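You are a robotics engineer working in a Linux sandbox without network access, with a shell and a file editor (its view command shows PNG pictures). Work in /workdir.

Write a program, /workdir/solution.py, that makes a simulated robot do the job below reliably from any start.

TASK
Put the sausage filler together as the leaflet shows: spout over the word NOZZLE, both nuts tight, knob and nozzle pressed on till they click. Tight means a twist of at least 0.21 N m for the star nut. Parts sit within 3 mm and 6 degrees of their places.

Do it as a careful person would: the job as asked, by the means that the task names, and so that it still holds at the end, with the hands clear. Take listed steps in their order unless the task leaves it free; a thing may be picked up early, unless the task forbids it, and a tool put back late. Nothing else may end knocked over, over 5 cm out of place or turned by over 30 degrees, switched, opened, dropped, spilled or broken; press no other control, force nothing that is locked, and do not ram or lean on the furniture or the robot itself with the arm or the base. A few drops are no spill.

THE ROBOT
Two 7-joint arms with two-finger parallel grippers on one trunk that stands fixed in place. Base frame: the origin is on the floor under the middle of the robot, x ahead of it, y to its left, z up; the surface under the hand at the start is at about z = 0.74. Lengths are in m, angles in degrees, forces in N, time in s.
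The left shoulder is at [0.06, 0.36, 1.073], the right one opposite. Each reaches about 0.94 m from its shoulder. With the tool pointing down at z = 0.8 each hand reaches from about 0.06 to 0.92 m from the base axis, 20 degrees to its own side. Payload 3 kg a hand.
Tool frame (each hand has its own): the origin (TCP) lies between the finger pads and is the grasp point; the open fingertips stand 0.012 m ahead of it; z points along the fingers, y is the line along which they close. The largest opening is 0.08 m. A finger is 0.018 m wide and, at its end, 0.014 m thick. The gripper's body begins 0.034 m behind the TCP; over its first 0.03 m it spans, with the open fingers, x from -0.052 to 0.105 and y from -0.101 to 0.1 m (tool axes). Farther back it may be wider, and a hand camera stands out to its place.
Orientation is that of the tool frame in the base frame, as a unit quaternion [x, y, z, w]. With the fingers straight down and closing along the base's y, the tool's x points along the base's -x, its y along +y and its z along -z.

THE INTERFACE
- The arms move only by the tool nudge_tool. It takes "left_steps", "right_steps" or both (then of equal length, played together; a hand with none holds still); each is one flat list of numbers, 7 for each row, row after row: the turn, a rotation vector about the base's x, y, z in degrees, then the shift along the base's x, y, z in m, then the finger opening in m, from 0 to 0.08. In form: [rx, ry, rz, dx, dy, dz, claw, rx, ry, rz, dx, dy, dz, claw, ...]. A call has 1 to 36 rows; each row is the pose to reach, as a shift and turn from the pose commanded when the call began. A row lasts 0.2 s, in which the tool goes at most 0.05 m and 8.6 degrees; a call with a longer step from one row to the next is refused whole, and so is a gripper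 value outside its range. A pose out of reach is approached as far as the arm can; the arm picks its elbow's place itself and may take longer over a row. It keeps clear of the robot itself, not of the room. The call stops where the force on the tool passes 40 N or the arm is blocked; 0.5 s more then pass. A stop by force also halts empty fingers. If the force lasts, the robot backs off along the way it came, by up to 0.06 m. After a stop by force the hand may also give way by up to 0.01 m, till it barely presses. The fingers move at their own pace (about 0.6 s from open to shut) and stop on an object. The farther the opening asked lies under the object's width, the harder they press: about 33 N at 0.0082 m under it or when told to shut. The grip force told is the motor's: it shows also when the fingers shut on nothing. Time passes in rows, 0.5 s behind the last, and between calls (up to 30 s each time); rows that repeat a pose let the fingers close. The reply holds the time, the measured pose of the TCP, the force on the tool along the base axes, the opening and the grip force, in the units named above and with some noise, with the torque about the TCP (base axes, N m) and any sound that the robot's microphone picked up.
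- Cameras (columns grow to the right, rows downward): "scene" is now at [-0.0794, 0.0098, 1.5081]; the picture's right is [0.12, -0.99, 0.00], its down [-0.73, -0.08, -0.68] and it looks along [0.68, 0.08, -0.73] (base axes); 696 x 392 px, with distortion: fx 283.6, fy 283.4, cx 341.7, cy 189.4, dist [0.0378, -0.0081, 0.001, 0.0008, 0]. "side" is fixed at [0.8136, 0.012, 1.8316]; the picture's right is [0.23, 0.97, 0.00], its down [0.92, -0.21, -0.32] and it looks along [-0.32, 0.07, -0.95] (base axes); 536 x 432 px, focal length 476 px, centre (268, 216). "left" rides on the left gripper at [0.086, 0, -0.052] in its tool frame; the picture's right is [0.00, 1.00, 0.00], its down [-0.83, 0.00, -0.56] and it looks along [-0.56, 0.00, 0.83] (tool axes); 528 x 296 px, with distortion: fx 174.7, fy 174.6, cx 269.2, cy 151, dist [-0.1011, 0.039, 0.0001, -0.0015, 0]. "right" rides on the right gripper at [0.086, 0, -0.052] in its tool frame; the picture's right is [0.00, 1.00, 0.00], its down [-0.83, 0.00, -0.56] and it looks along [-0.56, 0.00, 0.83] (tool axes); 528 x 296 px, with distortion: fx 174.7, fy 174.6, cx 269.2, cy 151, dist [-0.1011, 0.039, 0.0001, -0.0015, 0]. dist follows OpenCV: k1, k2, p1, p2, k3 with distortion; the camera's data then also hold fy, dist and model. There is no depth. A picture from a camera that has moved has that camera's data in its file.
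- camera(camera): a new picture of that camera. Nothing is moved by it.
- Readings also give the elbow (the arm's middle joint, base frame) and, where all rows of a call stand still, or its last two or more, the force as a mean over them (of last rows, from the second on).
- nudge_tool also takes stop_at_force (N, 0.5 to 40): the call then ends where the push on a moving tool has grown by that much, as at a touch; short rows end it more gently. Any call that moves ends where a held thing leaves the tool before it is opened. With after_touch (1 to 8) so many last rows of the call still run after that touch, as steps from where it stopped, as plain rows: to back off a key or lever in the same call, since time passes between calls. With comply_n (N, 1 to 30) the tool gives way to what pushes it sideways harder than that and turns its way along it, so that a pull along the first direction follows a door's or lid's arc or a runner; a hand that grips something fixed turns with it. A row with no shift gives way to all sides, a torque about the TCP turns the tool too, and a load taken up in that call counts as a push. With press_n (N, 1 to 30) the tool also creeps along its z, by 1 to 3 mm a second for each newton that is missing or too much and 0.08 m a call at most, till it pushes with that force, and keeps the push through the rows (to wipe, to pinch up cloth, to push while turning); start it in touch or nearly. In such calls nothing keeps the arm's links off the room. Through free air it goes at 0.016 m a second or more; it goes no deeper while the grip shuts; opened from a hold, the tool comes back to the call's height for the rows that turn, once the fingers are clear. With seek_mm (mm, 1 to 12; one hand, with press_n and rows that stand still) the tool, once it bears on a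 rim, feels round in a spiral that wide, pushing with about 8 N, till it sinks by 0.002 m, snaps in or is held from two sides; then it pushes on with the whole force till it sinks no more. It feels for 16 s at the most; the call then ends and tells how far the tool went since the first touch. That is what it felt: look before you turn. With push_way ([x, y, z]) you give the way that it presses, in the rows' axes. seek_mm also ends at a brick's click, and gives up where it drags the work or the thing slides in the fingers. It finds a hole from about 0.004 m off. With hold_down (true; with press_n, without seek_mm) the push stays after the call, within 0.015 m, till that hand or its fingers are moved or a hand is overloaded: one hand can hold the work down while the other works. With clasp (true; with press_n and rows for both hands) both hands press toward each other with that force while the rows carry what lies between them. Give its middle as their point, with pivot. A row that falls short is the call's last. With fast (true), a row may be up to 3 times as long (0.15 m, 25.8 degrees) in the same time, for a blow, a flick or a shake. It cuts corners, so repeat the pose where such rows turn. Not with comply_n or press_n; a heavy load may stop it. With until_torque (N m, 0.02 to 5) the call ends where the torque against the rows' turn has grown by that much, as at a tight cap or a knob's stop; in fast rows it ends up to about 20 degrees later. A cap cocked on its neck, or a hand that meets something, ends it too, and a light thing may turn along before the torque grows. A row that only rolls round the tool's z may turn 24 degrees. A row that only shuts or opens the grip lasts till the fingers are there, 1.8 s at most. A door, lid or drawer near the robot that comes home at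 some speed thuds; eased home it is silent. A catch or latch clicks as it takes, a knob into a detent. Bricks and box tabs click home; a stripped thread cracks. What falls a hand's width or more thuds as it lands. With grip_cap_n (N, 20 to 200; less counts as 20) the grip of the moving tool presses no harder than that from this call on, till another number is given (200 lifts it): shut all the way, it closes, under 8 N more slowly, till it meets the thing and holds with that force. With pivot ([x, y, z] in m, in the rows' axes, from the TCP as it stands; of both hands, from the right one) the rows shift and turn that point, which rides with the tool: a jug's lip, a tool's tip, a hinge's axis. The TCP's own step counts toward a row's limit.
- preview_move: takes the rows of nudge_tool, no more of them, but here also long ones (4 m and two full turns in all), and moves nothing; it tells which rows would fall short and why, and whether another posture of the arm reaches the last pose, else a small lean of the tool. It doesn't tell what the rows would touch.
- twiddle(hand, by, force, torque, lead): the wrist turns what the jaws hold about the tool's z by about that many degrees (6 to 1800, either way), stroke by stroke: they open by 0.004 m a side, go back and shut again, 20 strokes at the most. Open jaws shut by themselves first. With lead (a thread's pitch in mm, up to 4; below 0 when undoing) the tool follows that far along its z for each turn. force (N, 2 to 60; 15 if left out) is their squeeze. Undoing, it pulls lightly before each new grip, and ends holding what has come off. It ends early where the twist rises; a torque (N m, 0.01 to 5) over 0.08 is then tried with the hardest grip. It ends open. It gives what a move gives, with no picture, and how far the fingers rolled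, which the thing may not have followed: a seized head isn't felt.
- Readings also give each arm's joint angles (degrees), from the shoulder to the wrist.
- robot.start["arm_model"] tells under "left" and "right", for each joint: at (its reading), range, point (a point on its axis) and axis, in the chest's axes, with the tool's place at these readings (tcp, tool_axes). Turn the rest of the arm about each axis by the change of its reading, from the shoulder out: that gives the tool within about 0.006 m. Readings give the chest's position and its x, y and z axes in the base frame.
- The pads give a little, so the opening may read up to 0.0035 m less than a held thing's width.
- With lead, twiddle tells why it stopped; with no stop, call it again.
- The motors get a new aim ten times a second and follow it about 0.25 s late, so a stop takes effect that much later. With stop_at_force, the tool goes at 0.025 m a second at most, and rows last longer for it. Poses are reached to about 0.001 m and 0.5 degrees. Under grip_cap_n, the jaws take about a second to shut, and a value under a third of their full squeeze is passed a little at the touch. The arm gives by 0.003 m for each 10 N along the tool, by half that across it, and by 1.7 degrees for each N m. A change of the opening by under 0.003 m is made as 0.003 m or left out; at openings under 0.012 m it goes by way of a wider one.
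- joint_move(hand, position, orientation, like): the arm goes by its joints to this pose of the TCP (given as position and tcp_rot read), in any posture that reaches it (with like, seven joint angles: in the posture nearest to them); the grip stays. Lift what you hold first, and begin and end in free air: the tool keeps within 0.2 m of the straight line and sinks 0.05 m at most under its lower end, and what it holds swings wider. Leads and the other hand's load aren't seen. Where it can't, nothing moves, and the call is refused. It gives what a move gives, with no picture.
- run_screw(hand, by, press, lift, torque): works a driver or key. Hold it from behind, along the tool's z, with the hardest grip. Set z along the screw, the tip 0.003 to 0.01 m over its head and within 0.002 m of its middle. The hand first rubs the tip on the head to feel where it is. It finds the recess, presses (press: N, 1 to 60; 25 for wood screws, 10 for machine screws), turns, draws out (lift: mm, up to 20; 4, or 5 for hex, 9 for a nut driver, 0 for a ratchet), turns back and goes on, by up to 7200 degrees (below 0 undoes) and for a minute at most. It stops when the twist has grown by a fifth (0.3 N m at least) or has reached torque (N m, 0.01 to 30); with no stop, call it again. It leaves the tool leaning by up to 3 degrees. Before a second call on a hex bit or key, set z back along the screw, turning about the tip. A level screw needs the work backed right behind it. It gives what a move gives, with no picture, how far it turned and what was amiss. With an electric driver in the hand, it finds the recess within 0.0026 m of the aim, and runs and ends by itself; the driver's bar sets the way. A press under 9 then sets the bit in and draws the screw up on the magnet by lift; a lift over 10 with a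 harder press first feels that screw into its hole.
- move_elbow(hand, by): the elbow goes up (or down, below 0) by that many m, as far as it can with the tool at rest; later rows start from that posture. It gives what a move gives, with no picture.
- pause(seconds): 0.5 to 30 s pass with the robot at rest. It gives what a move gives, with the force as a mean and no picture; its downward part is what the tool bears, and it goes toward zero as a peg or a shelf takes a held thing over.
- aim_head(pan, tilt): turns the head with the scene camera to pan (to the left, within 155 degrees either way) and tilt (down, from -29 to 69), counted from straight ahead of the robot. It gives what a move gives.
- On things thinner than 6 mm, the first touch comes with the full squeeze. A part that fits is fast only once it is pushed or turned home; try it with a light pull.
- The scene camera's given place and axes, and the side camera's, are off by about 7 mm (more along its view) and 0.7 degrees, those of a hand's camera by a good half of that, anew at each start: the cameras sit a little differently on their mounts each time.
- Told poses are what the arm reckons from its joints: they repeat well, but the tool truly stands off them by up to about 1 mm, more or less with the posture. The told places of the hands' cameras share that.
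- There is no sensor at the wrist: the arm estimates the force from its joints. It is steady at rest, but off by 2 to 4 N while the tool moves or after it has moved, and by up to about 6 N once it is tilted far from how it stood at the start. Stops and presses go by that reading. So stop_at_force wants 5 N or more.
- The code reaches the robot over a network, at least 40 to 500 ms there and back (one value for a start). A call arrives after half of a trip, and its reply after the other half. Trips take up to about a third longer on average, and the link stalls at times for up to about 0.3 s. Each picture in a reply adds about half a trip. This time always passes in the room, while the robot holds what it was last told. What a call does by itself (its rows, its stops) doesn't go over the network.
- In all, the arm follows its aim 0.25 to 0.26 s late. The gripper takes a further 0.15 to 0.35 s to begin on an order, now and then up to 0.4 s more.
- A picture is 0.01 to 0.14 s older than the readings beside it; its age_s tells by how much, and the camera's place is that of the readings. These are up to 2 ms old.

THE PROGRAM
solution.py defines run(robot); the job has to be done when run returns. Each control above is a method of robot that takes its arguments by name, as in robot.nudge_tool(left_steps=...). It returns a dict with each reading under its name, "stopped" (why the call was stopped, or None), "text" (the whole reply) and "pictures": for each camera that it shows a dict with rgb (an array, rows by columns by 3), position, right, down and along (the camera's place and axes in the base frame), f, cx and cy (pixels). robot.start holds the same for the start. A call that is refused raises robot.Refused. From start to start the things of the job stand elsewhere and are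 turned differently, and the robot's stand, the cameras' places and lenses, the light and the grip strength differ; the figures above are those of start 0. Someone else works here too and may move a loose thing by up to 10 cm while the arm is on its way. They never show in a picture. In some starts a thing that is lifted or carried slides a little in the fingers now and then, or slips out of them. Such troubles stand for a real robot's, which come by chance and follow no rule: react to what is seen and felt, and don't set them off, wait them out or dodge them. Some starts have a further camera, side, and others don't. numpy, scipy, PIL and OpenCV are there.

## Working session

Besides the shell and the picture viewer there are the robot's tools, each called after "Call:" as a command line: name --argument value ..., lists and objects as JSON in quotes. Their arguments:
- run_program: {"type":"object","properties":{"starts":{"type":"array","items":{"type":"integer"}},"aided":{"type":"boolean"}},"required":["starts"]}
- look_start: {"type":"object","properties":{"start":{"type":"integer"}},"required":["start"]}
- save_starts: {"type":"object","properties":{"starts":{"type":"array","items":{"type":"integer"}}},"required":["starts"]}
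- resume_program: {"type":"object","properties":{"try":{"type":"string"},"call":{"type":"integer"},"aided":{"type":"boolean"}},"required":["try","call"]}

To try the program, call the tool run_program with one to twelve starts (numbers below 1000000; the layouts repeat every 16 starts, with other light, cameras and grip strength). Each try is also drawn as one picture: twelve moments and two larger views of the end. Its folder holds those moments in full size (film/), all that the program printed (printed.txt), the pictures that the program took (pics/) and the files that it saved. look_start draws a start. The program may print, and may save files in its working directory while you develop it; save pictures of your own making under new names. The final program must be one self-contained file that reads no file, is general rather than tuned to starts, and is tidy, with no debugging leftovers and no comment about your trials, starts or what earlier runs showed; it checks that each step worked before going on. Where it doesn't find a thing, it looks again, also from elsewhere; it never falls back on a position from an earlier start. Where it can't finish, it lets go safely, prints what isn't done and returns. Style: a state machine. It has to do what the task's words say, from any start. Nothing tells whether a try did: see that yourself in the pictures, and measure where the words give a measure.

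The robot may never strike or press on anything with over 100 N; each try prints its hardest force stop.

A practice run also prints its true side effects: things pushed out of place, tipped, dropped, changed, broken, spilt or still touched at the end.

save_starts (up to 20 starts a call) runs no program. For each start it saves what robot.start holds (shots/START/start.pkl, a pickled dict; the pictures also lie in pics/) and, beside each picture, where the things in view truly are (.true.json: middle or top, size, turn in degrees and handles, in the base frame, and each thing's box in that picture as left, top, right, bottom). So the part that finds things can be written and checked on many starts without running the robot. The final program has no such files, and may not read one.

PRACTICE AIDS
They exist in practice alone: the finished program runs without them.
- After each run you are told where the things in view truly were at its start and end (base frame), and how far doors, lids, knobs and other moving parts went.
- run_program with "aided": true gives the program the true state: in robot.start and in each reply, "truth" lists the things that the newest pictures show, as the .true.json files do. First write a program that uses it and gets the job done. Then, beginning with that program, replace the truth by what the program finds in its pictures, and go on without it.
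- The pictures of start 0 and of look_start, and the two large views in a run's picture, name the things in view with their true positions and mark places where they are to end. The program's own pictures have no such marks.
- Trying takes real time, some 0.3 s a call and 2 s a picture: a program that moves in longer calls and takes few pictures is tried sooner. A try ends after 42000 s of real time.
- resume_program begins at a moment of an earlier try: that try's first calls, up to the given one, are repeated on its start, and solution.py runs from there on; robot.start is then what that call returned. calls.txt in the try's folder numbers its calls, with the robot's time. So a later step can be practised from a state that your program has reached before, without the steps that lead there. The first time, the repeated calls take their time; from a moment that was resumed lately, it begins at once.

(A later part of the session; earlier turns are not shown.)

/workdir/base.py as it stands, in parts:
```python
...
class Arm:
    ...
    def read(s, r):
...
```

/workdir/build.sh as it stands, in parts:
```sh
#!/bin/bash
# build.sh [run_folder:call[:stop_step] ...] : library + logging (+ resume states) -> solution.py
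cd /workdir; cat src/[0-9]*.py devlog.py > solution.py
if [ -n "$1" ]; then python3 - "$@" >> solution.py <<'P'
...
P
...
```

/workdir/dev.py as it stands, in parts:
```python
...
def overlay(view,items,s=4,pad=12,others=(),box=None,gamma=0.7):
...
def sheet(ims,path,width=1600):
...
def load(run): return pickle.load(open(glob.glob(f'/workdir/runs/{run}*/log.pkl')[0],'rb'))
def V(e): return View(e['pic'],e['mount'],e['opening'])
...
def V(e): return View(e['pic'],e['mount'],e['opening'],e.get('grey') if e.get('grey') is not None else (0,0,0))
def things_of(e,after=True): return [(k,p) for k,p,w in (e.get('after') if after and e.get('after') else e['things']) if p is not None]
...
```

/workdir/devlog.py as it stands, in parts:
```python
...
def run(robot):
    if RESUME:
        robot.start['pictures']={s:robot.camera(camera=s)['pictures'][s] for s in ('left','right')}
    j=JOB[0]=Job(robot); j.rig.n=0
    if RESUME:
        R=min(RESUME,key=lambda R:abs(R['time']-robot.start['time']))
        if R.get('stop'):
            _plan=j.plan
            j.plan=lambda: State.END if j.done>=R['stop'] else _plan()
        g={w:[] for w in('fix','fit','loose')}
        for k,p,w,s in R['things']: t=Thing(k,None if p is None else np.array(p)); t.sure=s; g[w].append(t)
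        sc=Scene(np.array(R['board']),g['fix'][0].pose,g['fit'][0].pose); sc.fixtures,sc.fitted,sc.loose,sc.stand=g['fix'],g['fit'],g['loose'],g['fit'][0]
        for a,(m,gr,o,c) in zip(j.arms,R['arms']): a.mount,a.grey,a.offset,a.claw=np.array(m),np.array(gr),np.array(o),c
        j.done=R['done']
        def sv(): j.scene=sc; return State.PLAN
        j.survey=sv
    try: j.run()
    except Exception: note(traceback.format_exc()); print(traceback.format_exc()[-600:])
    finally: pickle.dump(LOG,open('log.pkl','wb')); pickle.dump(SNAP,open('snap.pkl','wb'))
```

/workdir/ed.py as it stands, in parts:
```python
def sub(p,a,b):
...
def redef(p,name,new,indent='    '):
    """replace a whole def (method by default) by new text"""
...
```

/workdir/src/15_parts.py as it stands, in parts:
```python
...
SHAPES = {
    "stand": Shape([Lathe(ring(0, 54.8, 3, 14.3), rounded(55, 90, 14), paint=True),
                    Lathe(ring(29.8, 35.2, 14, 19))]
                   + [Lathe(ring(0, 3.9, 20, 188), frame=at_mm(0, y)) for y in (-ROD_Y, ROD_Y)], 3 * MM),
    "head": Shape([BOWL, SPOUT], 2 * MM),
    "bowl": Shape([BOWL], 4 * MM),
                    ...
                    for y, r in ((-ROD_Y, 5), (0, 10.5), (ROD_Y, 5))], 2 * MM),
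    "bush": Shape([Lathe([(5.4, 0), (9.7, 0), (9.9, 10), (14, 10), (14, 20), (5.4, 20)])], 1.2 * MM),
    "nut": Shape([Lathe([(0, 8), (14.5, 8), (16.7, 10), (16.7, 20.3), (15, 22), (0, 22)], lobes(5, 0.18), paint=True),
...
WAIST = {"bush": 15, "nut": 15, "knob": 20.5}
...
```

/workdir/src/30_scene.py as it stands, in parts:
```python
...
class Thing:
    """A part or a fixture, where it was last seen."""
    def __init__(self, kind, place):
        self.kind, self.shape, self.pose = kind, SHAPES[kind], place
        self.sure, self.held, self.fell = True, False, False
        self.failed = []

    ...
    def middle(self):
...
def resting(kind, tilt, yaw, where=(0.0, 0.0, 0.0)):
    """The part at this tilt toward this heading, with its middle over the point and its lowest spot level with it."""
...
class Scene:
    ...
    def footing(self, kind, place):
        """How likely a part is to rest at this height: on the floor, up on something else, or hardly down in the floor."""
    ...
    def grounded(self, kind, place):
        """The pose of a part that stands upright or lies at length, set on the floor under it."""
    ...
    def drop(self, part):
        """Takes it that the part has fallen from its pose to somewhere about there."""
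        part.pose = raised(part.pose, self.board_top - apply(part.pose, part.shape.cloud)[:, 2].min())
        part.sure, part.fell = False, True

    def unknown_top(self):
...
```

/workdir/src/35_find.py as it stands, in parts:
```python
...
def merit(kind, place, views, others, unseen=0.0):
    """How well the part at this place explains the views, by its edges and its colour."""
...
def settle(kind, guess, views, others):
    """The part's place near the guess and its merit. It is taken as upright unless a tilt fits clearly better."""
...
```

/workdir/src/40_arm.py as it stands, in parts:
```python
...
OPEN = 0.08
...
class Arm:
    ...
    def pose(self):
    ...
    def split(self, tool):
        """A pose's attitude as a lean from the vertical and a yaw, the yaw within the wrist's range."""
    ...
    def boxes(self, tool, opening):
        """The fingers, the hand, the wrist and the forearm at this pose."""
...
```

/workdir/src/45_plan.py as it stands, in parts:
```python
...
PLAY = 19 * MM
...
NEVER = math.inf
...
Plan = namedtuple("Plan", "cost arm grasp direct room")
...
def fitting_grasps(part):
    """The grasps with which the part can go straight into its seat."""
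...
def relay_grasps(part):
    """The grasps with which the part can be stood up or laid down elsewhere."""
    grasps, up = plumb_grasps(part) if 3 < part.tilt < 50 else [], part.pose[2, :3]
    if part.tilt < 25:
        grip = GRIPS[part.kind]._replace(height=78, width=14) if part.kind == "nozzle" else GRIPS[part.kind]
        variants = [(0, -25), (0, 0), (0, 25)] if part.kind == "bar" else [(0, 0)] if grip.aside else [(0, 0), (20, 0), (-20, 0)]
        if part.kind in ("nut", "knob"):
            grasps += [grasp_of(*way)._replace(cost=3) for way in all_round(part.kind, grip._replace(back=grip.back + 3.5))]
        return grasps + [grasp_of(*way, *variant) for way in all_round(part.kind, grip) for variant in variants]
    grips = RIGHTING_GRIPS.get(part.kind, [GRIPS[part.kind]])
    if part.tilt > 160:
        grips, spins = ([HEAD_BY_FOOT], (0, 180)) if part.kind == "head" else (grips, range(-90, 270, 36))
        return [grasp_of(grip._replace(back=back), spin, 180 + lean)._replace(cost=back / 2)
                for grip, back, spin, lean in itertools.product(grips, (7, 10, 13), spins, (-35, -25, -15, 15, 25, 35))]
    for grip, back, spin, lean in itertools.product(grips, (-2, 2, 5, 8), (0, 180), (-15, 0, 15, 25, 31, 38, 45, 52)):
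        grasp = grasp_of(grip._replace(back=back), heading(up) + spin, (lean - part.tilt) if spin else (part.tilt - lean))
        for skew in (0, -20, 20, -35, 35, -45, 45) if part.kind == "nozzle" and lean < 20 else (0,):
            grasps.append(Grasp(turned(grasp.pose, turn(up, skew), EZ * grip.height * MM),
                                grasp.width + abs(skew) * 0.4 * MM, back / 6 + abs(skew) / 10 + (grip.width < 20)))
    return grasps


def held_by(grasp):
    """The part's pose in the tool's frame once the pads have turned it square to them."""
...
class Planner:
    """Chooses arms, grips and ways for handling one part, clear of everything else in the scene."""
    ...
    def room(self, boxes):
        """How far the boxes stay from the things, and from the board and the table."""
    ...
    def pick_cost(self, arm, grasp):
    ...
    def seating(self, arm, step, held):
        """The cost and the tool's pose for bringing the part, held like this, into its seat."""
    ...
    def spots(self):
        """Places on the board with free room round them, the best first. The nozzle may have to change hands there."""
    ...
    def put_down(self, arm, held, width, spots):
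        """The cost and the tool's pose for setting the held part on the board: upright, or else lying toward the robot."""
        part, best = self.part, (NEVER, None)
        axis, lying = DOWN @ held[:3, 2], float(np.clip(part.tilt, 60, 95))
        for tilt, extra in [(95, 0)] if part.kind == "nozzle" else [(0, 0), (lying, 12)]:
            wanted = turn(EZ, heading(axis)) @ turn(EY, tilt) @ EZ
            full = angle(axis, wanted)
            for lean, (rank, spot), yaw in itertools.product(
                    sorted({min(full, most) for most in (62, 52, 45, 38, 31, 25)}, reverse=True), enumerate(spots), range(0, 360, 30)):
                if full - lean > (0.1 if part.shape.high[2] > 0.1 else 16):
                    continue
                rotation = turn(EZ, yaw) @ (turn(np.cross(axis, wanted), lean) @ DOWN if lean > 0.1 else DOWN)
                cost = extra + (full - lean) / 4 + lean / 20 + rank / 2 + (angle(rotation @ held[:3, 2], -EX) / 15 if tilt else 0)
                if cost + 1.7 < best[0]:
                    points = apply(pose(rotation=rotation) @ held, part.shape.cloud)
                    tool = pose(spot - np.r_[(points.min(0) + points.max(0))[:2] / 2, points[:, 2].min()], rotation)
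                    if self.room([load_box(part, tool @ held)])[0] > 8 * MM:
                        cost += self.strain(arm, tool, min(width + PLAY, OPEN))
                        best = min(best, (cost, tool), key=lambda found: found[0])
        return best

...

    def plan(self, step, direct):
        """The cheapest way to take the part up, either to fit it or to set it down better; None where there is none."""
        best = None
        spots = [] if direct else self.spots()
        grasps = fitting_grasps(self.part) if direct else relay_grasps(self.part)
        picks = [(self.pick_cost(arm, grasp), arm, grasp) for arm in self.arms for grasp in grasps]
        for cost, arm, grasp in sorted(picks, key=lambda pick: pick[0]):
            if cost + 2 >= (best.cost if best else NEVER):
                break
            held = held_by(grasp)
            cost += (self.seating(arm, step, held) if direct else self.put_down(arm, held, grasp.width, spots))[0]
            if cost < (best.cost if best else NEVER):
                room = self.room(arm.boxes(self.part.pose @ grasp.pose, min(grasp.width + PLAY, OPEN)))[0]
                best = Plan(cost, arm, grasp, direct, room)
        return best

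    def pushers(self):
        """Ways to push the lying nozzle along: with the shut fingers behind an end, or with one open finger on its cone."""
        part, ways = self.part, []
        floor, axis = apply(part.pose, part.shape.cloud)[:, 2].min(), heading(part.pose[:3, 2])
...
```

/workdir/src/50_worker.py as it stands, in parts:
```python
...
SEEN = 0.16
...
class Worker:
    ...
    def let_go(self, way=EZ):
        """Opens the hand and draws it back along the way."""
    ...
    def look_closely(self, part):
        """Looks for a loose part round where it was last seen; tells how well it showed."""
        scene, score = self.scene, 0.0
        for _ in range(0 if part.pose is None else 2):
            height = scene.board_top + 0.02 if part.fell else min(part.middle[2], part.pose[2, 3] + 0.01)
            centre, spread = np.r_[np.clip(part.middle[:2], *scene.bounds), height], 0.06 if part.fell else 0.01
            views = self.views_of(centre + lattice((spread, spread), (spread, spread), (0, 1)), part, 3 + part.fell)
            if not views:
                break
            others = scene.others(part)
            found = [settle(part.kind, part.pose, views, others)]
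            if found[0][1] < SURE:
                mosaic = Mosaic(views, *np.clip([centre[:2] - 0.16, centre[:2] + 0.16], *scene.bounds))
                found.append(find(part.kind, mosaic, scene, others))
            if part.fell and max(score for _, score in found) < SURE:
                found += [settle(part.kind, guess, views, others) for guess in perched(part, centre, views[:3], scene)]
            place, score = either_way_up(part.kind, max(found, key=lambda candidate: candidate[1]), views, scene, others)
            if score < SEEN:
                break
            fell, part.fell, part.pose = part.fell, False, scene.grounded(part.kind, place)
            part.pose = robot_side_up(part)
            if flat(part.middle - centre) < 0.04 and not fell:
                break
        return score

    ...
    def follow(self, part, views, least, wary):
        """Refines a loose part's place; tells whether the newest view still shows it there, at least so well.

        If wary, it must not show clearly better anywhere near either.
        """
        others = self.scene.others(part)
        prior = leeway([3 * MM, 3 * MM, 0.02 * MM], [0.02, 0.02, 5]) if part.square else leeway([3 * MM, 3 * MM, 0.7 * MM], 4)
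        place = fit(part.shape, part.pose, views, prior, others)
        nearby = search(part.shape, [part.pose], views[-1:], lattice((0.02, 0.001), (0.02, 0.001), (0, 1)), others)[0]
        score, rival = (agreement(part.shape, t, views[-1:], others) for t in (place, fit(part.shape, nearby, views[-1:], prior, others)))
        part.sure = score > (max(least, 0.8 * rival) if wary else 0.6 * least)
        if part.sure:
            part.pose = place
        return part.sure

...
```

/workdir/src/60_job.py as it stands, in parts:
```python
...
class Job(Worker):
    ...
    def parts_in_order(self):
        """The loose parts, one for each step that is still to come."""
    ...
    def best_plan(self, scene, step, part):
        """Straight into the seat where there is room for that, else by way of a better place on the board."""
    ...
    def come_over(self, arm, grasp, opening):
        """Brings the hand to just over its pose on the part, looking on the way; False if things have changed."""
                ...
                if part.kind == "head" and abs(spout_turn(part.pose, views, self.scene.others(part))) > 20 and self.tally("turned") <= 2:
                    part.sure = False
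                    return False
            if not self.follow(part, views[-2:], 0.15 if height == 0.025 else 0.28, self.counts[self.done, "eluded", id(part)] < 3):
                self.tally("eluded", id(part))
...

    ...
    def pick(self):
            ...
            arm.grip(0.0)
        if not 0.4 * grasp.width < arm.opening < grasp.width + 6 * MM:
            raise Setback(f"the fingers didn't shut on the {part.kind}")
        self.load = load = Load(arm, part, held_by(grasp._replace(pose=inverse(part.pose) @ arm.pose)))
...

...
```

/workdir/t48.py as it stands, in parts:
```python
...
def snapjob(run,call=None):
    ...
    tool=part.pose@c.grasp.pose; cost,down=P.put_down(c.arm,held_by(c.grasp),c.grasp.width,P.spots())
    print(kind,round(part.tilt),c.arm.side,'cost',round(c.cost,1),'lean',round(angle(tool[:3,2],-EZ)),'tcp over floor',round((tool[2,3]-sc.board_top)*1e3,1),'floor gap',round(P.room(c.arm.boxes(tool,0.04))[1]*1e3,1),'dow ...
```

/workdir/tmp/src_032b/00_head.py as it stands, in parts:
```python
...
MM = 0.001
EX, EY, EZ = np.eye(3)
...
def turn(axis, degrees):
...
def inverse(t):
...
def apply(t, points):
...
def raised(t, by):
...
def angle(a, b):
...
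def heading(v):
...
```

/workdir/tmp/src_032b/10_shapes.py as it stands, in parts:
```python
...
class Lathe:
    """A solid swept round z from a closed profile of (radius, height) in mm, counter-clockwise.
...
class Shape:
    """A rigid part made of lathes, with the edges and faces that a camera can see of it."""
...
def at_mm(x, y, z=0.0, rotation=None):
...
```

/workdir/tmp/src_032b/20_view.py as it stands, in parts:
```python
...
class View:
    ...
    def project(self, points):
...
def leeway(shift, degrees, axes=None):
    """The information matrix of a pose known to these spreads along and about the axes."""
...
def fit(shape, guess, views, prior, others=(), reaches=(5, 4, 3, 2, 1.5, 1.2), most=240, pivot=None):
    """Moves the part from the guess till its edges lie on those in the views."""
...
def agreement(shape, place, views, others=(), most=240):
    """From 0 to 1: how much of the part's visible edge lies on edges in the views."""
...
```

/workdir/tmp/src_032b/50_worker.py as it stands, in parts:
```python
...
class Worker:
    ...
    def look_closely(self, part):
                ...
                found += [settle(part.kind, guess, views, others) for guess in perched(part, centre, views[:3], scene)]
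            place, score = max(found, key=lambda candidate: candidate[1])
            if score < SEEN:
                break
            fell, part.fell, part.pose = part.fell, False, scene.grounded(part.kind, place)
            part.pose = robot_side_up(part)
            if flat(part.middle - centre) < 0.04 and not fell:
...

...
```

```bash
cd /workdir; grep -v camera runs/035_start50/log.txt | grep -E '==|!!|closely|follow|load|locate|heard|stopped|left ' | sed -E 's/stopped in row [0-9]+ \([a-z]+ hand\)://' | cut -c1-175 | head -150; awk '$2=="r"' runs/036_start41/joints.txt | sed -n '8,40p' | awk 'NR%3==0'
```

```text
== PLAN step5 after call 0
== SEARCH step5 bush
  closely bush True 0.39 [489.4 115.6 772.1] ax[-0.008 -0.009 -1.   ] yaw5.4 
== PLAN step5 after call 22
== PICK step5 bush left direct=False cost29.3 room50 lean26 w28
  follow bush [0.6, 0.6] [489.3 115.  771.5] ax[-0.037 -0.009 -0.999] yaw5.5 
  follow bush [0.56, 0.56] [489.2 114.8 771.6] ax[-0.024  0.    -1.   ] yaw5.9 
  follow bush [0.6, 0.61] [489.1 114.9 772. ] ax[-0.007  0.003 -1.   ] yaw6.3 
  load 0.54 [-5.9 -0.1 -1.1] ax[0.415 0.006 0.91 ] yaw57.0 
== SET_DOWN step5 bush
#37 t775 nud l  p[528.  214.6 798.9] F[-1.1, 1.7, -1.3] w0.0   the held thing left the tool; the commanded pose is now the measured one
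!! SETBACK the bush slipped out of the fingers
== RECOVER step5 bush
== PLAN step5 after call 38
== SEARCH step5 bush
  closely bush True 0.33 [519.2 196.  752.5] ax[-0.  0.  1.] yaw-4.6 
== PLAN step5 after call 59
== PICK step5 bush right direct=True cost9.4 room50 lean0 w28
  follow bush [0.45, 0.46] [518.5 195.3 752.5] ax[-0.  0.  1.] yaw-4.3 
  follow bush [0.4, 0.41] [518.4 195.5 752.5] ax[-0.  0.  1.] yaw-4.4 
  follow bush [0.34, 0.33] [518.1 195.5 752.5] ax[-0. -0.  1.] yaw-4.7 
  load 0.36 [ 7.5  0.  26.3] ax[-0.274 -0.001 -0.962] yaw-104.3 
== AIM step5 bush
  load 0.38 [ 7.6 -0.1 26.2] ax[-0.277 -0.002 -0.961] yaw-104.2 
  load 0.35 [ 7.7 -0.9 25.9] ax[-0.279  0.    -0.96 ] yaw-104.6 
  load 0.40 [ 5.4 -1.3 26.8] ax[ 0.131  0.01  -0.991] yaw-104.6 
== INSERT step5 bush
#88 t879 nud r stop_at_force=7.0 p[503.4 -61.6 995. ] F[-0.7, 1.7, -2.6] w0.0186   TOUCH
  left 55.3 [1.  1.4]
  left 55.3 [1.  1.4]
  left 55.3 [1.  1.4]
  left 53.7 [0.9 1.6]
  load 0.19 [ 7.3 -1.6 20. ] ax[ 0.371  0.005 -0.929] yaw-104.2 
  left 60.3 [0.6 0.2]
!! SETBACK the bush has turned in the fingers
== RECOVER step5 bush
== SET_DOWN step5 bush
  load 0.20 [ 7.4 -0.9 14.2] ax[ 0.566  0.011 -0.824] yaw-101.8 
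  load 0.27 [-5.4 -0.1 24.1] ax[ 0.892  0.044 -0.45 ] yaw-93.9 
#99 t905 nud r stop_at_force=6 p[503.  124.3 782.5] F[-1.5, 0.6, -0.4] w0.0186   TOUCH
== PLAN step5 after call 102
== SEARCH step5 bush
  closely bush True 0.31 [492.  102.4 771.7] ax[-0.037 -0.013 -0.999] yaw21.7 
== PLAN step5 after call 114
== PICK step5 bush left direct=False cost30.4 room32 lean14 w28
  follow bush [0.7, 0.7] [491.6 102.2 771.6] ax[ 0.03   0.003 -1.   ] yaw21.8 
  follow bush [0.65, 0.66] [491.8 102.2 771.7] ax[ 0.025 -0.002 -1.   ] yaw21.9 
  follow bush [0.6, 0.6] [492.2 102.  771.8] ax[-0.012  0.013 -1.   ] yaw22.0 
  load 0.64 [-3.5 -0.  -1.5] ax[0.266 0.001 0.964] yaw124.7 
== SET_DOWN step5 bush
  load 0.50 [-3.5  0.  -1.5] ax[ 0.262 -0.001  0.965] yaw124.6 
  load 0.50 [-3.5 -0.  -1.4] ax[0.261 0.001 0.965] yaw124.8 
#138 t991 nud l stop_at_force=6 p[541.8 249.6 770.5] F[-0.6, -0.2, -2.9] w0.0262   TOUCH
== PLAN step5 after call 141
== SEARCH step5 bush
  closely bush True 0.32 [555.  245.9 760.4] ax[-0.914 -0.158  0.375] yaw-1.2 
== PLAN step5 after call 150
== PICK step5 bush left direct=False cost8.4 room50 lean15 w28
  follow bush [0.68, 0.68] [555.2 246.1 759.9] ax[-0.905 -0.158  0.395] yaw-0.1 
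  follow bush [0.63, 0.65] [555.1 246.  759.8] ax[-0.895 -0.157  0.418] yaw0.1 
  follow bush [0.68, 0.71] [554.8 245.8 760. ] ax[-0.89  -0.141  0.433] yaw1.2 
  load 0.58 [-11.9   0.   13.2] ax[ 0.801 -0.003 -0.599] yaw-173.2 
== SET_DOWN step5 bush
  load 0.57 [-11.9   0.   13. ] ax[ 0.801 -0.003 -0.598] yaw-173.1 
  load 0.57 [-11.8   0.   13.1] ax[ 0.801  0.001 -0.599] yaw-172.8 
#172 t1062 nud l stop_at_force=6 p[539.5 249.5 769.2] F[-1.1, -0.7, -0.4] w0.0266   TOUCH
== PLAN step5 after call 175
== SEARCH step5 bush
  closely bush True 0.43 [537.3 249.7 752.5] ax[-0.  0.  1.] yaw-4.5 
== PLAN step5 after call 184
== PICK step5 bush left direct=True cost8.8 room50 lean0 w28
  follow bush [0.59, 0.59] [537.1 250.1 752.5] ax[-0.  0.  1.] yaw-4.5 
  follow bush [0.65, 0.66] [537.1 249.9 752.5] ax[-0.  0.  1.] yaw-4.6 
  follow bush [0.65, 0.66] [537.3 249.8 752.5] ax[-0.  0.  1.] yaw-5.3 
  load 0.67 [-3.2 -0.1 28.2] ax[ 0.019  0.002 -1.   ] yaw149.9 
== AIM step5 bush
  load 0.66 [-3.5 -0.  29.3] ax[ 0.029  0.001 -1.   ] yaw149.9 
#203 t1122 nud l stop_at_force=10 p[ 494.2  -68.4 1013.6] F[-0.3, 1.6, -0.3] w0.0   the held thing left the tool; the commanded pose is now the measured one
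!! SETBACK the bush slipped out of the fingers
== RECOVER step5 bush
#204 t1125 nud l stop_at_force=15 p[ 493.7  -68.3 1058.2] F[0.0, 2.0, -1.0] w0.0  heard: thud
== CHECK step5 bush
  locate bush 0.05 off [1.3 1.5 8.4] ax[0.004 0.009 1.   ] yaw-0.0 3
== PLAN step5 after call 213
== SEARCH step5 bush
  closely bush True 0.31 [590.8 -35.6 772.1] ax[ 0.016  0.018 -1.   ] yaw-0.7 
== PLAN step5 after call 237
== SEARCH step5 bush
  closely bush True 0.32 [590.7 -35.2 772.5] ax[ 0.017  0.011 -1.   ] yaw-0.0 
== PLAN step5 after call 246
== SEARCH step5 bush
  closely bush True 0.32 [590.9 -35.4 772.1] ax[-0.003  0.004 -1.   ] yaw0.4 
== PLAN step5 after call 255
== SEARCH step5 bush
  closely bush True 0.31 [591.  -35.3 772.4] ax[ 0.009  0.012 -1.   ] yaw1.1 
== PLAN step5 after call 264
== GIVE_UP step5 bush
24 r [ 0.455 -0.02   0.842] [ 63  19 -25 138 -62  10 100] [ 0.17 -0.22  1.35]
28 r [ 0.46  -0.02   0.792] [ 67  30 -30 133 -69   4 111] [ 0.18 -0.18  1.31]
33 r [ 0.469 -0.018  0.792] [ 64  30 -27 132 -65   5 107] [ 0.19 -0.18  1.31]
36 r [ 0.48  -0.019  0.79 ] [ 62  31 -27 131 -64   4 105] [ 0.2  -0.18  1.31]
40 r [ 0.486 -0.019  0.79 ] [ 60  31 -25 130 -62   5 102] [ 0.2  -0.18  1.31]
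51 r [ 0.43  -0.041  0.955] [ 41   2   0 134   2  49   9] [ 0.13 -0.3   1.39]
58 r [ 0.502 -0.024  1.01 ] [ 36   7   1 118   3  59  35] [ 0.16 -0.29  1.38]
67 r [ 0.615 -0.557  1.068] [  9   8 -30 111   4  61 -29] [ 0.18 -0.38  1.38]
```

```bash
cd /workdir && cat see.py; grep -nE "camera|follow|load |closely" runs/035_start50/log.txt | sed -n '14,40p' | cut -c1-90 | tr '\n' ';' | sed 's/ax\[[^;]*//g'; echo; grep -E "^#(6[5-9]|7[0-3]|19[0-8]) " runs/035_start50/log.txt | cut -c1-100
```

```text
# see.py run size kind|all idx...  -> tmp/see.png   (kind with '-' prefix: no overlay)
exec(open('/workdir/dev.py').read())
L=load(sys.argv[1]); size=int(sys.argv[2]); kind=sys.argv[3]; ims=[]; bare=kind[0]=='-'; kind=kind.lstrip('-')
for i in map(int,sys.argv[4:]):
    e=L[i]; v=V(e); T=things_of(e); it=[(SHAPES[k],p) for k,p in T if (kind=='all' and k!='leaflet') or k in kind.split(',')]; oth=[(SHAPES[k],p) for k,p in T if not(kind=='all' or k in kind.split(','))]
    if bare:
        uv=np.vstack([v.project(apply(p,s.cloud)) for s,p in it]); uv=uv[v.shows(uv)]; b=np.r_[np.maximum(uv.min(0)-15,0),np.minimum(uv.max(0)+15,v.size)].astype(int) if kind!='all' else np.r_[0,0,v.size]
        ims.append(overlay(v,[],s=size,box=b))
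    else: ims.append(overlay(v,it,s=size,others=oth,box=np.r_[0,0,v.size] if kind=='all' else None))
sheet(ims,'/workdir/tmp/see.png')
35:#35 camera left [9];36:  load 0.54 [-5.9 -0.1 -1.1] ;45:#41 camera left [10];47:#44 camera left [11];49:#47 camera left [12];51:#50 camera left [13];53:#53 camera left [14];55:#56 camera left [15];57:#59 camera left [16];58:  closely bush True 0.33 [519.2 196.  752.5] ;64:#65 camera right [17];65:  follow bush [0.45, 0.46] [518.5 195.3 752.5] ;67:#67 camera right [18];68:  follow bush [0.4, 0.41] [518.4 195.5 752.5] ;70:#69 camera right [19];71:  follow bush [0.34, 0.33] [518.1 195.5 752.5] ;77:#75 camera right [20];78:  load 0.36 [ 7.5  0.  26.3] ;81:#78 camera right [21];82:  load 0.38 [ 7.6 -0.1 26.2] ;89:#82 camera right [22];90:  load 0.35 [ 7.7 -0.9 25.9] ;96:#85 camera right [23];97:  load 0.40 [ 5.4 -1.3 26.8] ;112:#92 camera right [24];113:  load 0.19 [ 7.3 -1.6 20. ] ;120:#96 camera right [25];
#65 camera right [17]
#66 t833 nud r  p[517.9 196.6 839.8] F[-0.7, 1.2, -1.2] w0.0474  
#67 camera right [18]
#68 t836 nud r  p[518.2 196.6 804.4] F[-1.6, 1.0, -1.6] w0.0474  
#69 camera right [19]
#70 t838 nud r stop_at_force=10 p[518.4 196.5 804.6] F[-1.3, 0.6, -0.9] w0.0474  
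#71 t840 nud r stop_at_force=10 p[518.3 196.5 804.7] F[-1.0, 1.5, -1.4] w0.0474  
#72 t843 nud r stop_at_force=7.0 p[518.2 197.1 780. ] F[-1.0, -0.6, -2.7] w0.0474  
#73 t845 nud r  p[518.2 197.1 780.1] F[-0.6, -0.5, -2.6] w0.0189  
#190 t1093 nud l  p[536.5 249.9 804.5] F[-0.9, 1.2, -0.5] w0.0467  
#191 camera left [50]
#192 t1096 nud l stop_at_force=10 p[536.3 250.1 803.7] F[0.2, 1.7, 1.4] w0.0467  
#193 t1097 nud l stop_at_force=10 p[536.5 248.7 804.8] F[-1.0, 2.3, 1.1] w0.0467  
#194 t1100 nud l stop_at_force=7.0 p[535.8 250.2 779.3] F[0.1, 1.8, 0.6] w0.0467  
#195 t1102 nud l  p[535.8 250.2 779.3] F[0.0, 1.9, 0.4] w0.0266  
#196 t1105 nud l stop_at_force=11 p[535.6 250.2 803.9] F[-0.7, 2.5, -1.7] w0.0266  
#197 camera left [51]
```

```bash
cd /workdir && export OMP_NUM_THREADS=1 && cat > t49.py <<'EOF'
exec(open('/workdir/dev.py').read())
L=load('035_start50'); ims=[]
for i in (14,19,50,51):
    e=L[i]; v=V(e); T=things_of(L[16] if i==14 else e); it=[(SHAPES[k],p) for k,p in T if k=='bush']
    if i==51: it=[(SHAPES['bush'],v.tool@at_mm(0,0,27,turn(EX,180)))]
    uv=np.vstack([v.project(apply(p,s.cloud)) for s,p in it]); b=np.r_[np.maximum(uv.min(0)-12,0),np.minimum(uv.max(0)+12,v.size)].astype(int)
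    ims+=[overlay(v,[],s=330,box=b),overlay(v,it,s=330,box=b)]
sheet(ims,'/workdir/tmp/see.png')
EOF
python3 t49.py
```

```text
(no output)
```

View /workdir/tmp/see.png

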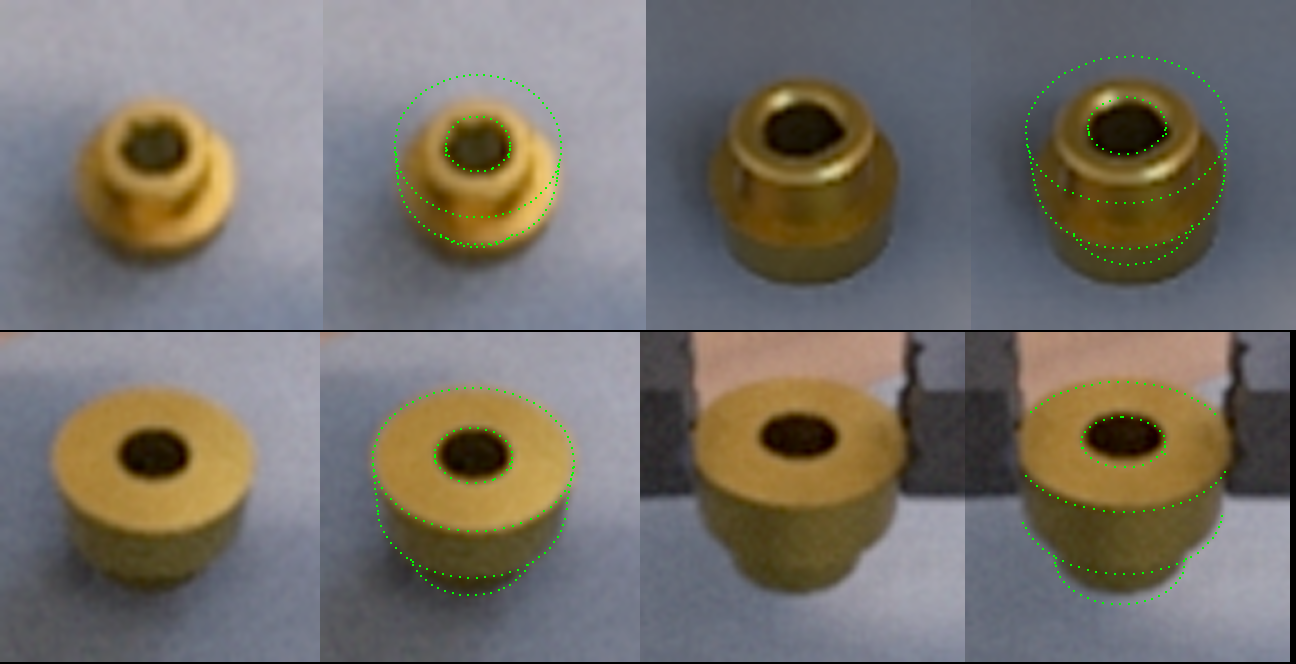

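```bash
cd /workdir && export OMP_NUM_THREADS=1 && cat > t50.py <<'EOF'
exec(open('/workdir/dev.py').read())
L=load('035_start50')
log=open('runs/035_start50/log.txt').read().split('\n')
fol=[int(log[i-1].split('[')[1][:-1]) for i,l in enumerate(log) if l.startswith('  follow') and 'camera' in log[i-1]]
print(fol)
def bush(h=5.4,R=14,s=9.9,c=0.2,f=10): return Shape([Lathe([(h,0),(s-c,0),(s,min(c*1.5,9) if c>0.3 else 9.99),(s,f),(R,f),(R,20),(h,20)])],1.2*MM)
groups=[fol[k:k+3] for k in range(0,len(fol),3)]
def P(i): return [p for k,p in things_of(L[i]) if k=='bush'][0]
good=[g for g in groups if g[0]!=17]
for name,sh in [('old',SHAPES['bush'])]+[(str(k),bush(**k)) for k in (dict(h=5.2),dict(h=5.05),dict(h=4.9),dict(h=5.05,R=13.85),dict(h=5.05,R=14.15),dict(h=5.05,c=1.0),dict(h=5.05,s=10.2,c=1.0),dict(h=5.05,s=9.6),dict(h=5.05,f=10.7),dict(h=5.05,f=9.3))]:
    out=[]
    for g in good:
        vs=[V(L[i]) for i in g]; p=fit(sh,P(g[-1]),vs,leeway(2*MM,2)); out.append(agreement(sh,p,vs))
    v=V(L[51]); e=v.tool@at_mm(-1.3,0,27,turn(EX,180)); p=fit(sh,e,[v],leeway([2*MM,MM,MM],[0.5,1,3],v.tool[:3,:3]))
    print(name,np.round(out,2),'held',np.round((inverse(v.tool)@p)[:3,3]*1e3,1),round(agreement(sh,p,[v]),2))
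EOF
python3 t50.py
```

```text
[6, 7, 8, 17, 18, 19, 30, 31, 32, 39, 40, 41, 48, 49, 50]
old [0.58 0.64 0.67 0.65] held [-2.4  0.  27.7] 0.66
{'h': 5.2} [0.57 0.64 0.66 0.66] held [-2.3 -0.  27.6] 0.68
{'h': 5.05} [0.57 0.64 0.65 0.67] held [-2.3 -0.  27.5] 0.68
{'h': 4.9} [0.56 0.63 0.63 0.67] held [-2.2 -0.  27.4] 0.68
{'h': 5.05, 'R': 13.85} [0.58 0.64 0.67 0.68] held [-1.9 -0.  27.2] 0.68
{'h': 5.05, 'R': 14.15} [0.55 0.63 0.63 0.66] held [-2.6 -0.  27.7] 0.69
{'h': 5.05, 'c': 1.0} [0.59 0.67 0.65 0.68] held [-1.4  0.  27.1] 0.69
{'h': 5.05, 's': 10.2, 'c': 1.0} [0.57 0.65 0.65 0.68] held [-1.9  0.  27.3] 0.7
{'h': 5.05, 's': 9.6} [0.57 0.65 0.65 0.68] held [-1.9  0.  27.3] 0.7
{'h': 5.05, 'f': 10.7} [0.55 0.61 0.66 0.67] held [-1.9 -0.  27.3] 0.64
{'h': 5.05, 'f': 9.3} [0.56 0.62 0.65 0.67] held [-2.8 -0.  27.8] 0.69
```

```bash
cd /workdir && export OMP_NUM_THREADS=1 && python3 - <<'EOF'
from ed import *
sub('15','[(5.4, 0), (9.7, 0), (9.9, 10), (14, 10), (14, 20), (5.4, 20)]','[(5.1, 0), (8.9, 0), (9.9, 1.5), (9.9, 10), (13.9, 10), (13.9, 20), (5.1, 20)]')
EOF
./build.sh; cat > t51.py <<'EOF'
exec(open('/workdir/dev.py').read())
L=load('035_start50')
log=open('runs/035_start50/log.txt').read().split('\n')
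idx=lambda l:int(l.split('[')[1][:-1])
clo=[idx(log[i-1]) for i,l in enumerate(log) if l.startswith('  closely')]
sh=SHAPES['bush']
def P(i): return [p for k,p in things_of(L[i]) if k=='bush'][0]
for name,g in [('clo',[i-2,i-1,i]) for i in clo]+[('fol',g) for g in ([7,8],[18,19],[31,32],[49,50],[6],[17],[48])]:
    p=P(g[-1]); vs=[V(L[i]) for i in g]
    if abs(p[2,2])<0.85: continue
    oth=[(SHAPES[k],q) for k,q in things_of(L[g[-1]]) if k!='bush']
    out=[]
    for flip in (None,10,15):
        q=p if flip is None else p@at_mm(0,0,2*flip,turn(EX,180))
        r,s=settle('bush',q,vs,oth); out.append(f"{'up' if r[2,2]>0 else 'dn'} z{apply(r,sh.cloud)[:,2].min()*1e3-752.5:5.1f} m{s:.2f} a{agreement(sh,r,vs,oth):.2f}")
    print(name,g,' | '.join(out))
EOF
python3 t51.py
```

```text
clo [3, 4, 5] dn z -0.7 m0.39 a0.65 | up z -1.4 m0.34 a0.53 | up z -9.5 m0.42 a0.64
clo [14, 15, 16] up z -1.2 m0.35 a0.55 | dn z -1.0 m0.39 a0.63 | dn z  7.8 m0.24 a0.39
clo [27, 28, 29] dn z -1.3 m0.30 a0.59 | up z -1.1 m0.29 a0.51 | up z -9.7 m0.32 a0.61
clo [45, 46, 47] up z -0.7 m0.45 a0.66 | dn z  7.7 m0.28 a0.40 | dn z  8.5 m0.28 a0.40
clo [60, 61, 62] dn z -0.6 m0.29 a0.54 | up z -0.5 m0.35 a0.61 | up z-10.4 m0.32 a0.60
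clo [63, 64, 65] dn z -0.0 m0.31 a0.55 | up z -0.2 m0.36 a0.63 | up z -9.9 m0.33 a0.61
clo [66, 67, 68] dn z -0.2 m0.31 a0.55 | up z -0.5 m0.35 a0.63 | up z-10.5 m0.33 a0.61
clo [69, 70, 71] dn z -0.2 m0.29 a0.53 | up z -0.5 m0.34 a0.62 | up z-11.6 m0.34 a0.59
fol [7, 8] dn z -0.5 m0.35 a0.59 | up z -3.4 m0.17 a0.29 | up z-10.3 m0.21 a0.42
fol [18, 19] up z -5.9 m0.19 a0.38 | dn z -0.3 m0.30 a0.64 | dn z  8.8 m0.13 a0.30
fol [31, 32] dn z -0.4 m0.35 a0.65 | up z -2.7 m0.20 a0.34 | up z -9.9 m0.22 a0.45
fol [49, 50] up z  0.6 m0.48 a0.71 | dn z -0.8 m0.16 a0.28 | dn z  9.8 m0.24 a0.35
fol [6] dn z -2.0 m0.36 a0.62 | up z -2.7 m0.22 a0.35 | up z-12.3 m0.28 a0.50
fol [17] up z -1.1 m0.20 a0.44 | dn z  0.5 m0.32 a0.66 | dn z  3.9 m0.29 a0.64
fol [48] up z -0.5 m0.42 a0.64 | dn z -1.4 m0.14 a0.24 | dn z  8.9 m0.26 a0.38
```

```bash
cd /workdir && export OMP_NUM_THREADS=1 && python3 see.py 035_start50 260 -bush 69 70 71 27 28 29 45 46
```

```text
(no output)
```

View /workdir/tmp/see.png

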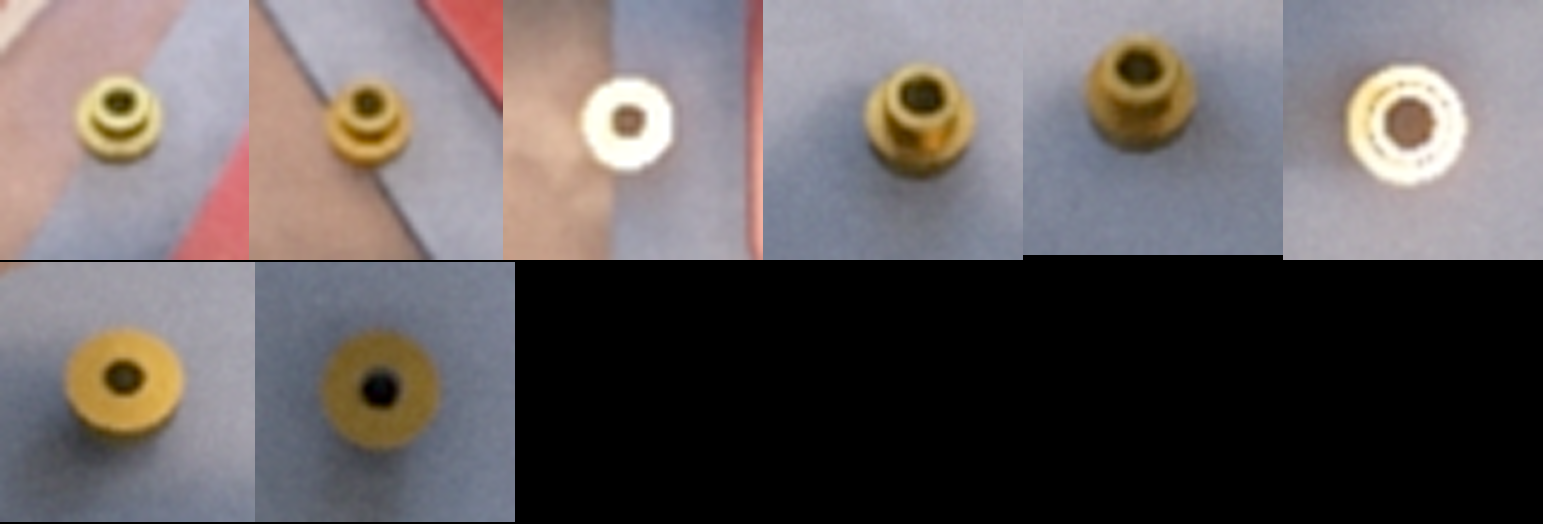

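```bash
cd /workdir && export OMP_NUM_THREADS=1 && cat > /tmp/e4.py <<'EOF'
from ed import *
redef('35','either_way_up','''
def either_way_up(part, place, views, scene):
    """The place, or one the other way up that shows better. From afar, a small part that has tumbled looks alike both ways."""
    kind, others = part.kind, scene.others(part)
    if kind not in WAIST or not part.tumbled or abs(place[2, 2]) < 0.85:
        return place
    ways = [(place, 1.1 * merit(kind, place, views, others))]
    ways += [settle(kind, place @ pose(EZ * height, turn(EX, 180)), views, others) for height in (part.shape.high[2], 2 * WAIST[kind] * MM)]
    return max(ways, key=lambda way: way[1] * scene.footing(kind, way[0]))[0]
''',indent='')
sub('50','''            place, score = either_way_up(part.kind, max(found, key=lambda candidate: candidate[1]), views, scene, others)
            if score < SEEN:
                break
            fell, part.fell, part.pose = part.fell, False, scene.grounded(part.kind, place)
''','''            place, score = max(found, key=lambda candidate: candidate[1])
            if score < SEEN:
                break
            fell, part.fell, part.pose = part.fell, False, scene.grounded(part.kind, either_way_up(part, place, views, scene))
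''')
sub('50','''        place = fit(part.shape, part.pose, views, prior, others)
        nearby =''','''        place = fit(part.shape, part.pose, views, prior, others)
        other = either_way_up(part, place, views, self.scene)
        if wary and other[2, 2] * place[2, 2] < 0:
            part.pose = self.scene.grounded(part.kind, other)
            return False
        nearby =''')
sub('30','''        self.sure, self.held, self.fell = True, False, False
''','''        self.sure, self.held, self.fell, self.tumbled = True, False, False, False
''')
sub('30','''        part.sure, part.fell = False, True
''','''        part.sure, part.fell, part.tumbled = False, True, True
''')
sub('60','''        part.sure = False
        self.let_go()
''','''        part.sure, part.tumbled = False, True
        self.let_go()
''')
sub('60','''        if not 0.4 * grasp.width < arm.opening < grasp.width + 6 * MM:
''','''        if not (0.75 if part.kind in WAIST else 0.4) * grasp.width < arm.opening < grasp.width + 6 * MM:
''')
sub('45','spins, (-35, -25, -15, 15, 25, 35))]','spins, (-35, -25, -15, 0, 15, 25, 35))]')
sub('45','''for tilt, extra in [(95, 0)] if part.kind == "nozzle" else [(0, 0), (lying, 12)]:''','''for tilt, extra in [(95, 0)] if part.kind == "nozzle" else [(0, 0), (lying, 12), (180, 25)][:2 + (part.tilt > 160)]:''')
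sub('45','''setting the held part on the board: upright, or else lying toward the robot."""''','''setting the held part on the board: upright, else lying toward the robot, else as it is."""''')
sub('devlog.py',"t.sure=s; g[w].append(t)","t.sure=s; t.tumbled=not s; g[w].append(t)")
EOF
python3 /tmp/e4.py; ./build.sh; cat > t52.py <<'EOF'
__name__='x'; exec(open('/workdir/t48.py').read())
j=snapjob('035_start50'); sc=j.scene; part=j.parts_in_order()[0]; print(part.middle,part.tilt)
t=time.time(); c=j.best_plan(sc,j.step,part); P=Planner(sc,j.arms,part)
if c:
    tool=part.pose@c.grasp.pose; cost,down=P.put_down(c.arm,held_by(c.grasp),c.grasp.width,P.spots())
    print(c.arm.side,'cost',round(c.cost,1),'room',c.room,'lean',round(angle(tool[:3,2],-EZ)),'down lean',round(angle(down[:3,2],-EZ)),'tilt',round(angle((down@held_by(c.grasp))[:3,2],EZ)),round(time.time()-t),'s')
else:
    print('none'); gs=relay_grasps(part)
    print(sorted([round(P.room(j.arms[0].boxes(part.pose@g.pose,g.width+PLAY))[0]*1e3,1) for g in gs])[-10:])
up=Thing('bush',resting('bush',0,0,(*part.middle[:2],sc.board_top))); sc.loose[sc.loose.index(part)]=up
c=j.best_plan(sc,j.step,up); print('upright there:',c and (c.direct,c.room,c.cost))
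L=load('035_start50'); up.tumbled=True
for g in ([3,4,5],[14,15,16],[45,46,47],[69,70,71],[6],[7,8],[17],[17,18],[48],[49,50]):
    p=[p for k,p in things_of(L[g[-1]]) if k=='bush'][0]; up.pose=p
    print(g,round(p[2,2]),'->',round(either_way_up(up,p,[V(L[i]) for i in g],sc)[2,2]),end='; ')
EOF
python3 t52.py
```

```text
[ 0.5911 -0.0352  0.7624] 179.13290934859012
none
[np.float64(-13.2), np.float64(-12.8), np.float64(-12.8), np.float64(-12.8), np.float64(-11.1), np.float64(-10.9), np.float64(-10.7), np.float64(-10.3), np.float64(-7.6), np.float64(-6.0)]
upright there: (False, np.float64(0.007567926001627288), np.float64(9.483316146719256))
[3, 4, 5] -1 -> -1; [14, 15, 16] 1 -> -1; [45, 46, 47] 1 -> 1; [69, 70, 71] -1 -> 1; [6] -1 -> -1; [7, 8] -1 -> -1; [17] 1 -> -1; [17, 18] 1 -> -1; [48] 1 -> 1; [49, 50] 1 -> 1; 
```

```bash
cd /workdir && export OMP_NUM_THREADS=1 && cat > /tmp/e5.py <<'EOF'
from ed import *
sub('45','else (grips, range(-90, 270, 36))','else (grips, range(-90, 270, 36 if part.kind == "nut" else 10))')
redef('45','plan','''
    def plan(self, step, direct):
        """The cheapest way to take the part up, either to fit it or to set it down better; None where there is none."""
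        best, onward = None, {}
        spots = [] if direct else self.spots()
        grasps = fitting_grasps(self.part) if direct else relay_grasps(self.part)
        picks = [(self.pick_cost(arm, grasp), arm, grasp) for arm in self.arms for grasp in grasps]
        for cost, arm, grasp in sorted(picks, key=lambda pick: pick[0]):
            if cost + 2 >= (best.cost if best else NEVER):
                break
            held = held_by(grasp)
            key = (arm.side, *np.round(held[:3, 2:] if self.part.kind in WAIST else held, 4).flat, grasp.width)
            if key not in onward:
                onward[key] = (self.seating(arm, step, held) if direct else self.put_down(arm, held, grasp.width, spots))[0]
            if cost + onward[key] < (best.cost if best else NEVER):
                room = self.room(arm.boxes(self.part.pose @ grasp.pose, min(grasp.width + PLAY, OPEN)))[0]
                best = Plan(cost + onward[key], arm, grasp, direct, room)
        return best
''')
EOF
python3 /tmp/e5.py; ./build.sh; python3 t52.py | head -3; python3 t48.py | tail -4
```

```text
[ 0.5911 -0.0352  0.7624] 179.13290934859012
none
[np.float64(-7.5), np.float64(-7.5), np.float64(-6.9), np.float64(-6.9), np.float64(-6.9), np.float64(-6.6), np.float64(-6.0), np.float64(-6.0), np.float64(-6.0), np.float64(-4.2)]
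bush 179 left cost 30.0 lean 26 tcp over floor 15.8 floor gap 1.0 down lean 60 tilt 95 12 s
nut 180 left cost 28.1 lean 25 tcp over floor 16.1 floor gap 1.4 down lean 60 tilt 95 11 s
knob 180 left cost 25.8 lean 25 tcp over floor 15.8 floor gap 1.2 down lean 60 tilt 95 22 s
head 180 left cost 25.1 lean 25 tcp over floor 38.3 floor gap 23.7 down lean 60 tilt 95 10 s
```

```bash
cd /workdir && export OMP_NUM_THREADS=1 && cat > t53.py <<'EOF'
__name__='x'; exec(open('/workdir/t48.py').read())
j=snapjob('035_start50'); sc=j.scene; part=j.parts_in_order()[0]; inv=part.pose.copy()
up=Thing('bush',resting('bush',0,0,(*part.middle[:2],sc.board_top))); sc.loose[sc.loose.index(part)]=up
c=j.best_plan(sc,j.step,up); tool=up.pose@c.grasp.pose; print(c.arm.side,np.round(tool,3))
print('leaflet',np.round(sc.fixtures[0].pose[:3,3],3),heading(sc.fixtures[0].pose[:3,0]),'stand',sc.stand.pose[:3,3])
P=Planner(sc,j.arms,up)
for dz in (0,-4,-8,-12):
    print(dz,[np.round(np.array(P.room([b]))*1e3).tolist() for b in c.arm.boxes(raised(tool,dz*MM),0.047) if min(P.room([b]))<0.012])
EOF
python3 t53.py
```

```text
left [[-0.908  0.259 -0.33   0.594]
 [ 0.243  0.966  0.089 -0.036]
 [ 0.342  0.    -0.94   0.779]
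 [ 0.     0.     0.     1.   ]]
leaflet [ 0.741 -0.108  0.742] -5.4550280820311885 stand [ 0.4955 -0.0707  0.7522]
0 [[12.0, 50.0], [8.0, 50.0], [10.0, 50.0]]
-4 [[38.0, 10.0], [22.0, 8.0], [11.0, 50.0], [6.0, 50.0], [8.0, 50.0]]
-8 [[38.0, 7.0], [22.0, 4.0], [9.0, 50.0], [5.0, 50.0], [7.0, 50.0], [10.0, 50.0]]
-12 [[38.0, 3.0], [22.0, 0.0], [8.0, 50.0], [3.0, 50.0], [5.0, 50.0], [7.0, 50.0]]
```

```bash
cd /workdir && export OMP_NUM_THREADS=1 && python3 - <<'EOF'
from ed import *
sub('45','spins, (-35, -25, -15, 0, 15, 25, 35))]','spins, (0, 15, -15, 20, -20, 25, -25, 35, -35))]')
EOF
./build.sh; python3 t52.py | head -2;  python3 t35.py 2>&1 | tail -3; python3 t46.py 2>&1 | tail -12
```

```text
[ 0.5911 -0.0352  0.7624] 179.13290934859012
left cost 45.8 room 0.006448663333171235 lean 20 down lean 20 tilt 180 13 s
    L=load('025_start15'); j=job_at('025_start15',len(L)-1)
  File "<string>", line 54, in load
IndexError: list index out of range
```

```bash
cd /workdir && ./build.sh && tail -2 solution.py && rm -rf tmp/src_037 && cp -r src tmp/src_037; df -h /workdir | tail -1
```

```text
    except Exception: note(traceback.format_exc()); print(traceback.format_exc()[-600:])
    finally: pickle.dump(LOG,open('log.pkl','wb')); pickle.dump(SNAP,open('snap.pkl','wb'))
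/dev/vda        252G  2.1G   80G   3% /
```

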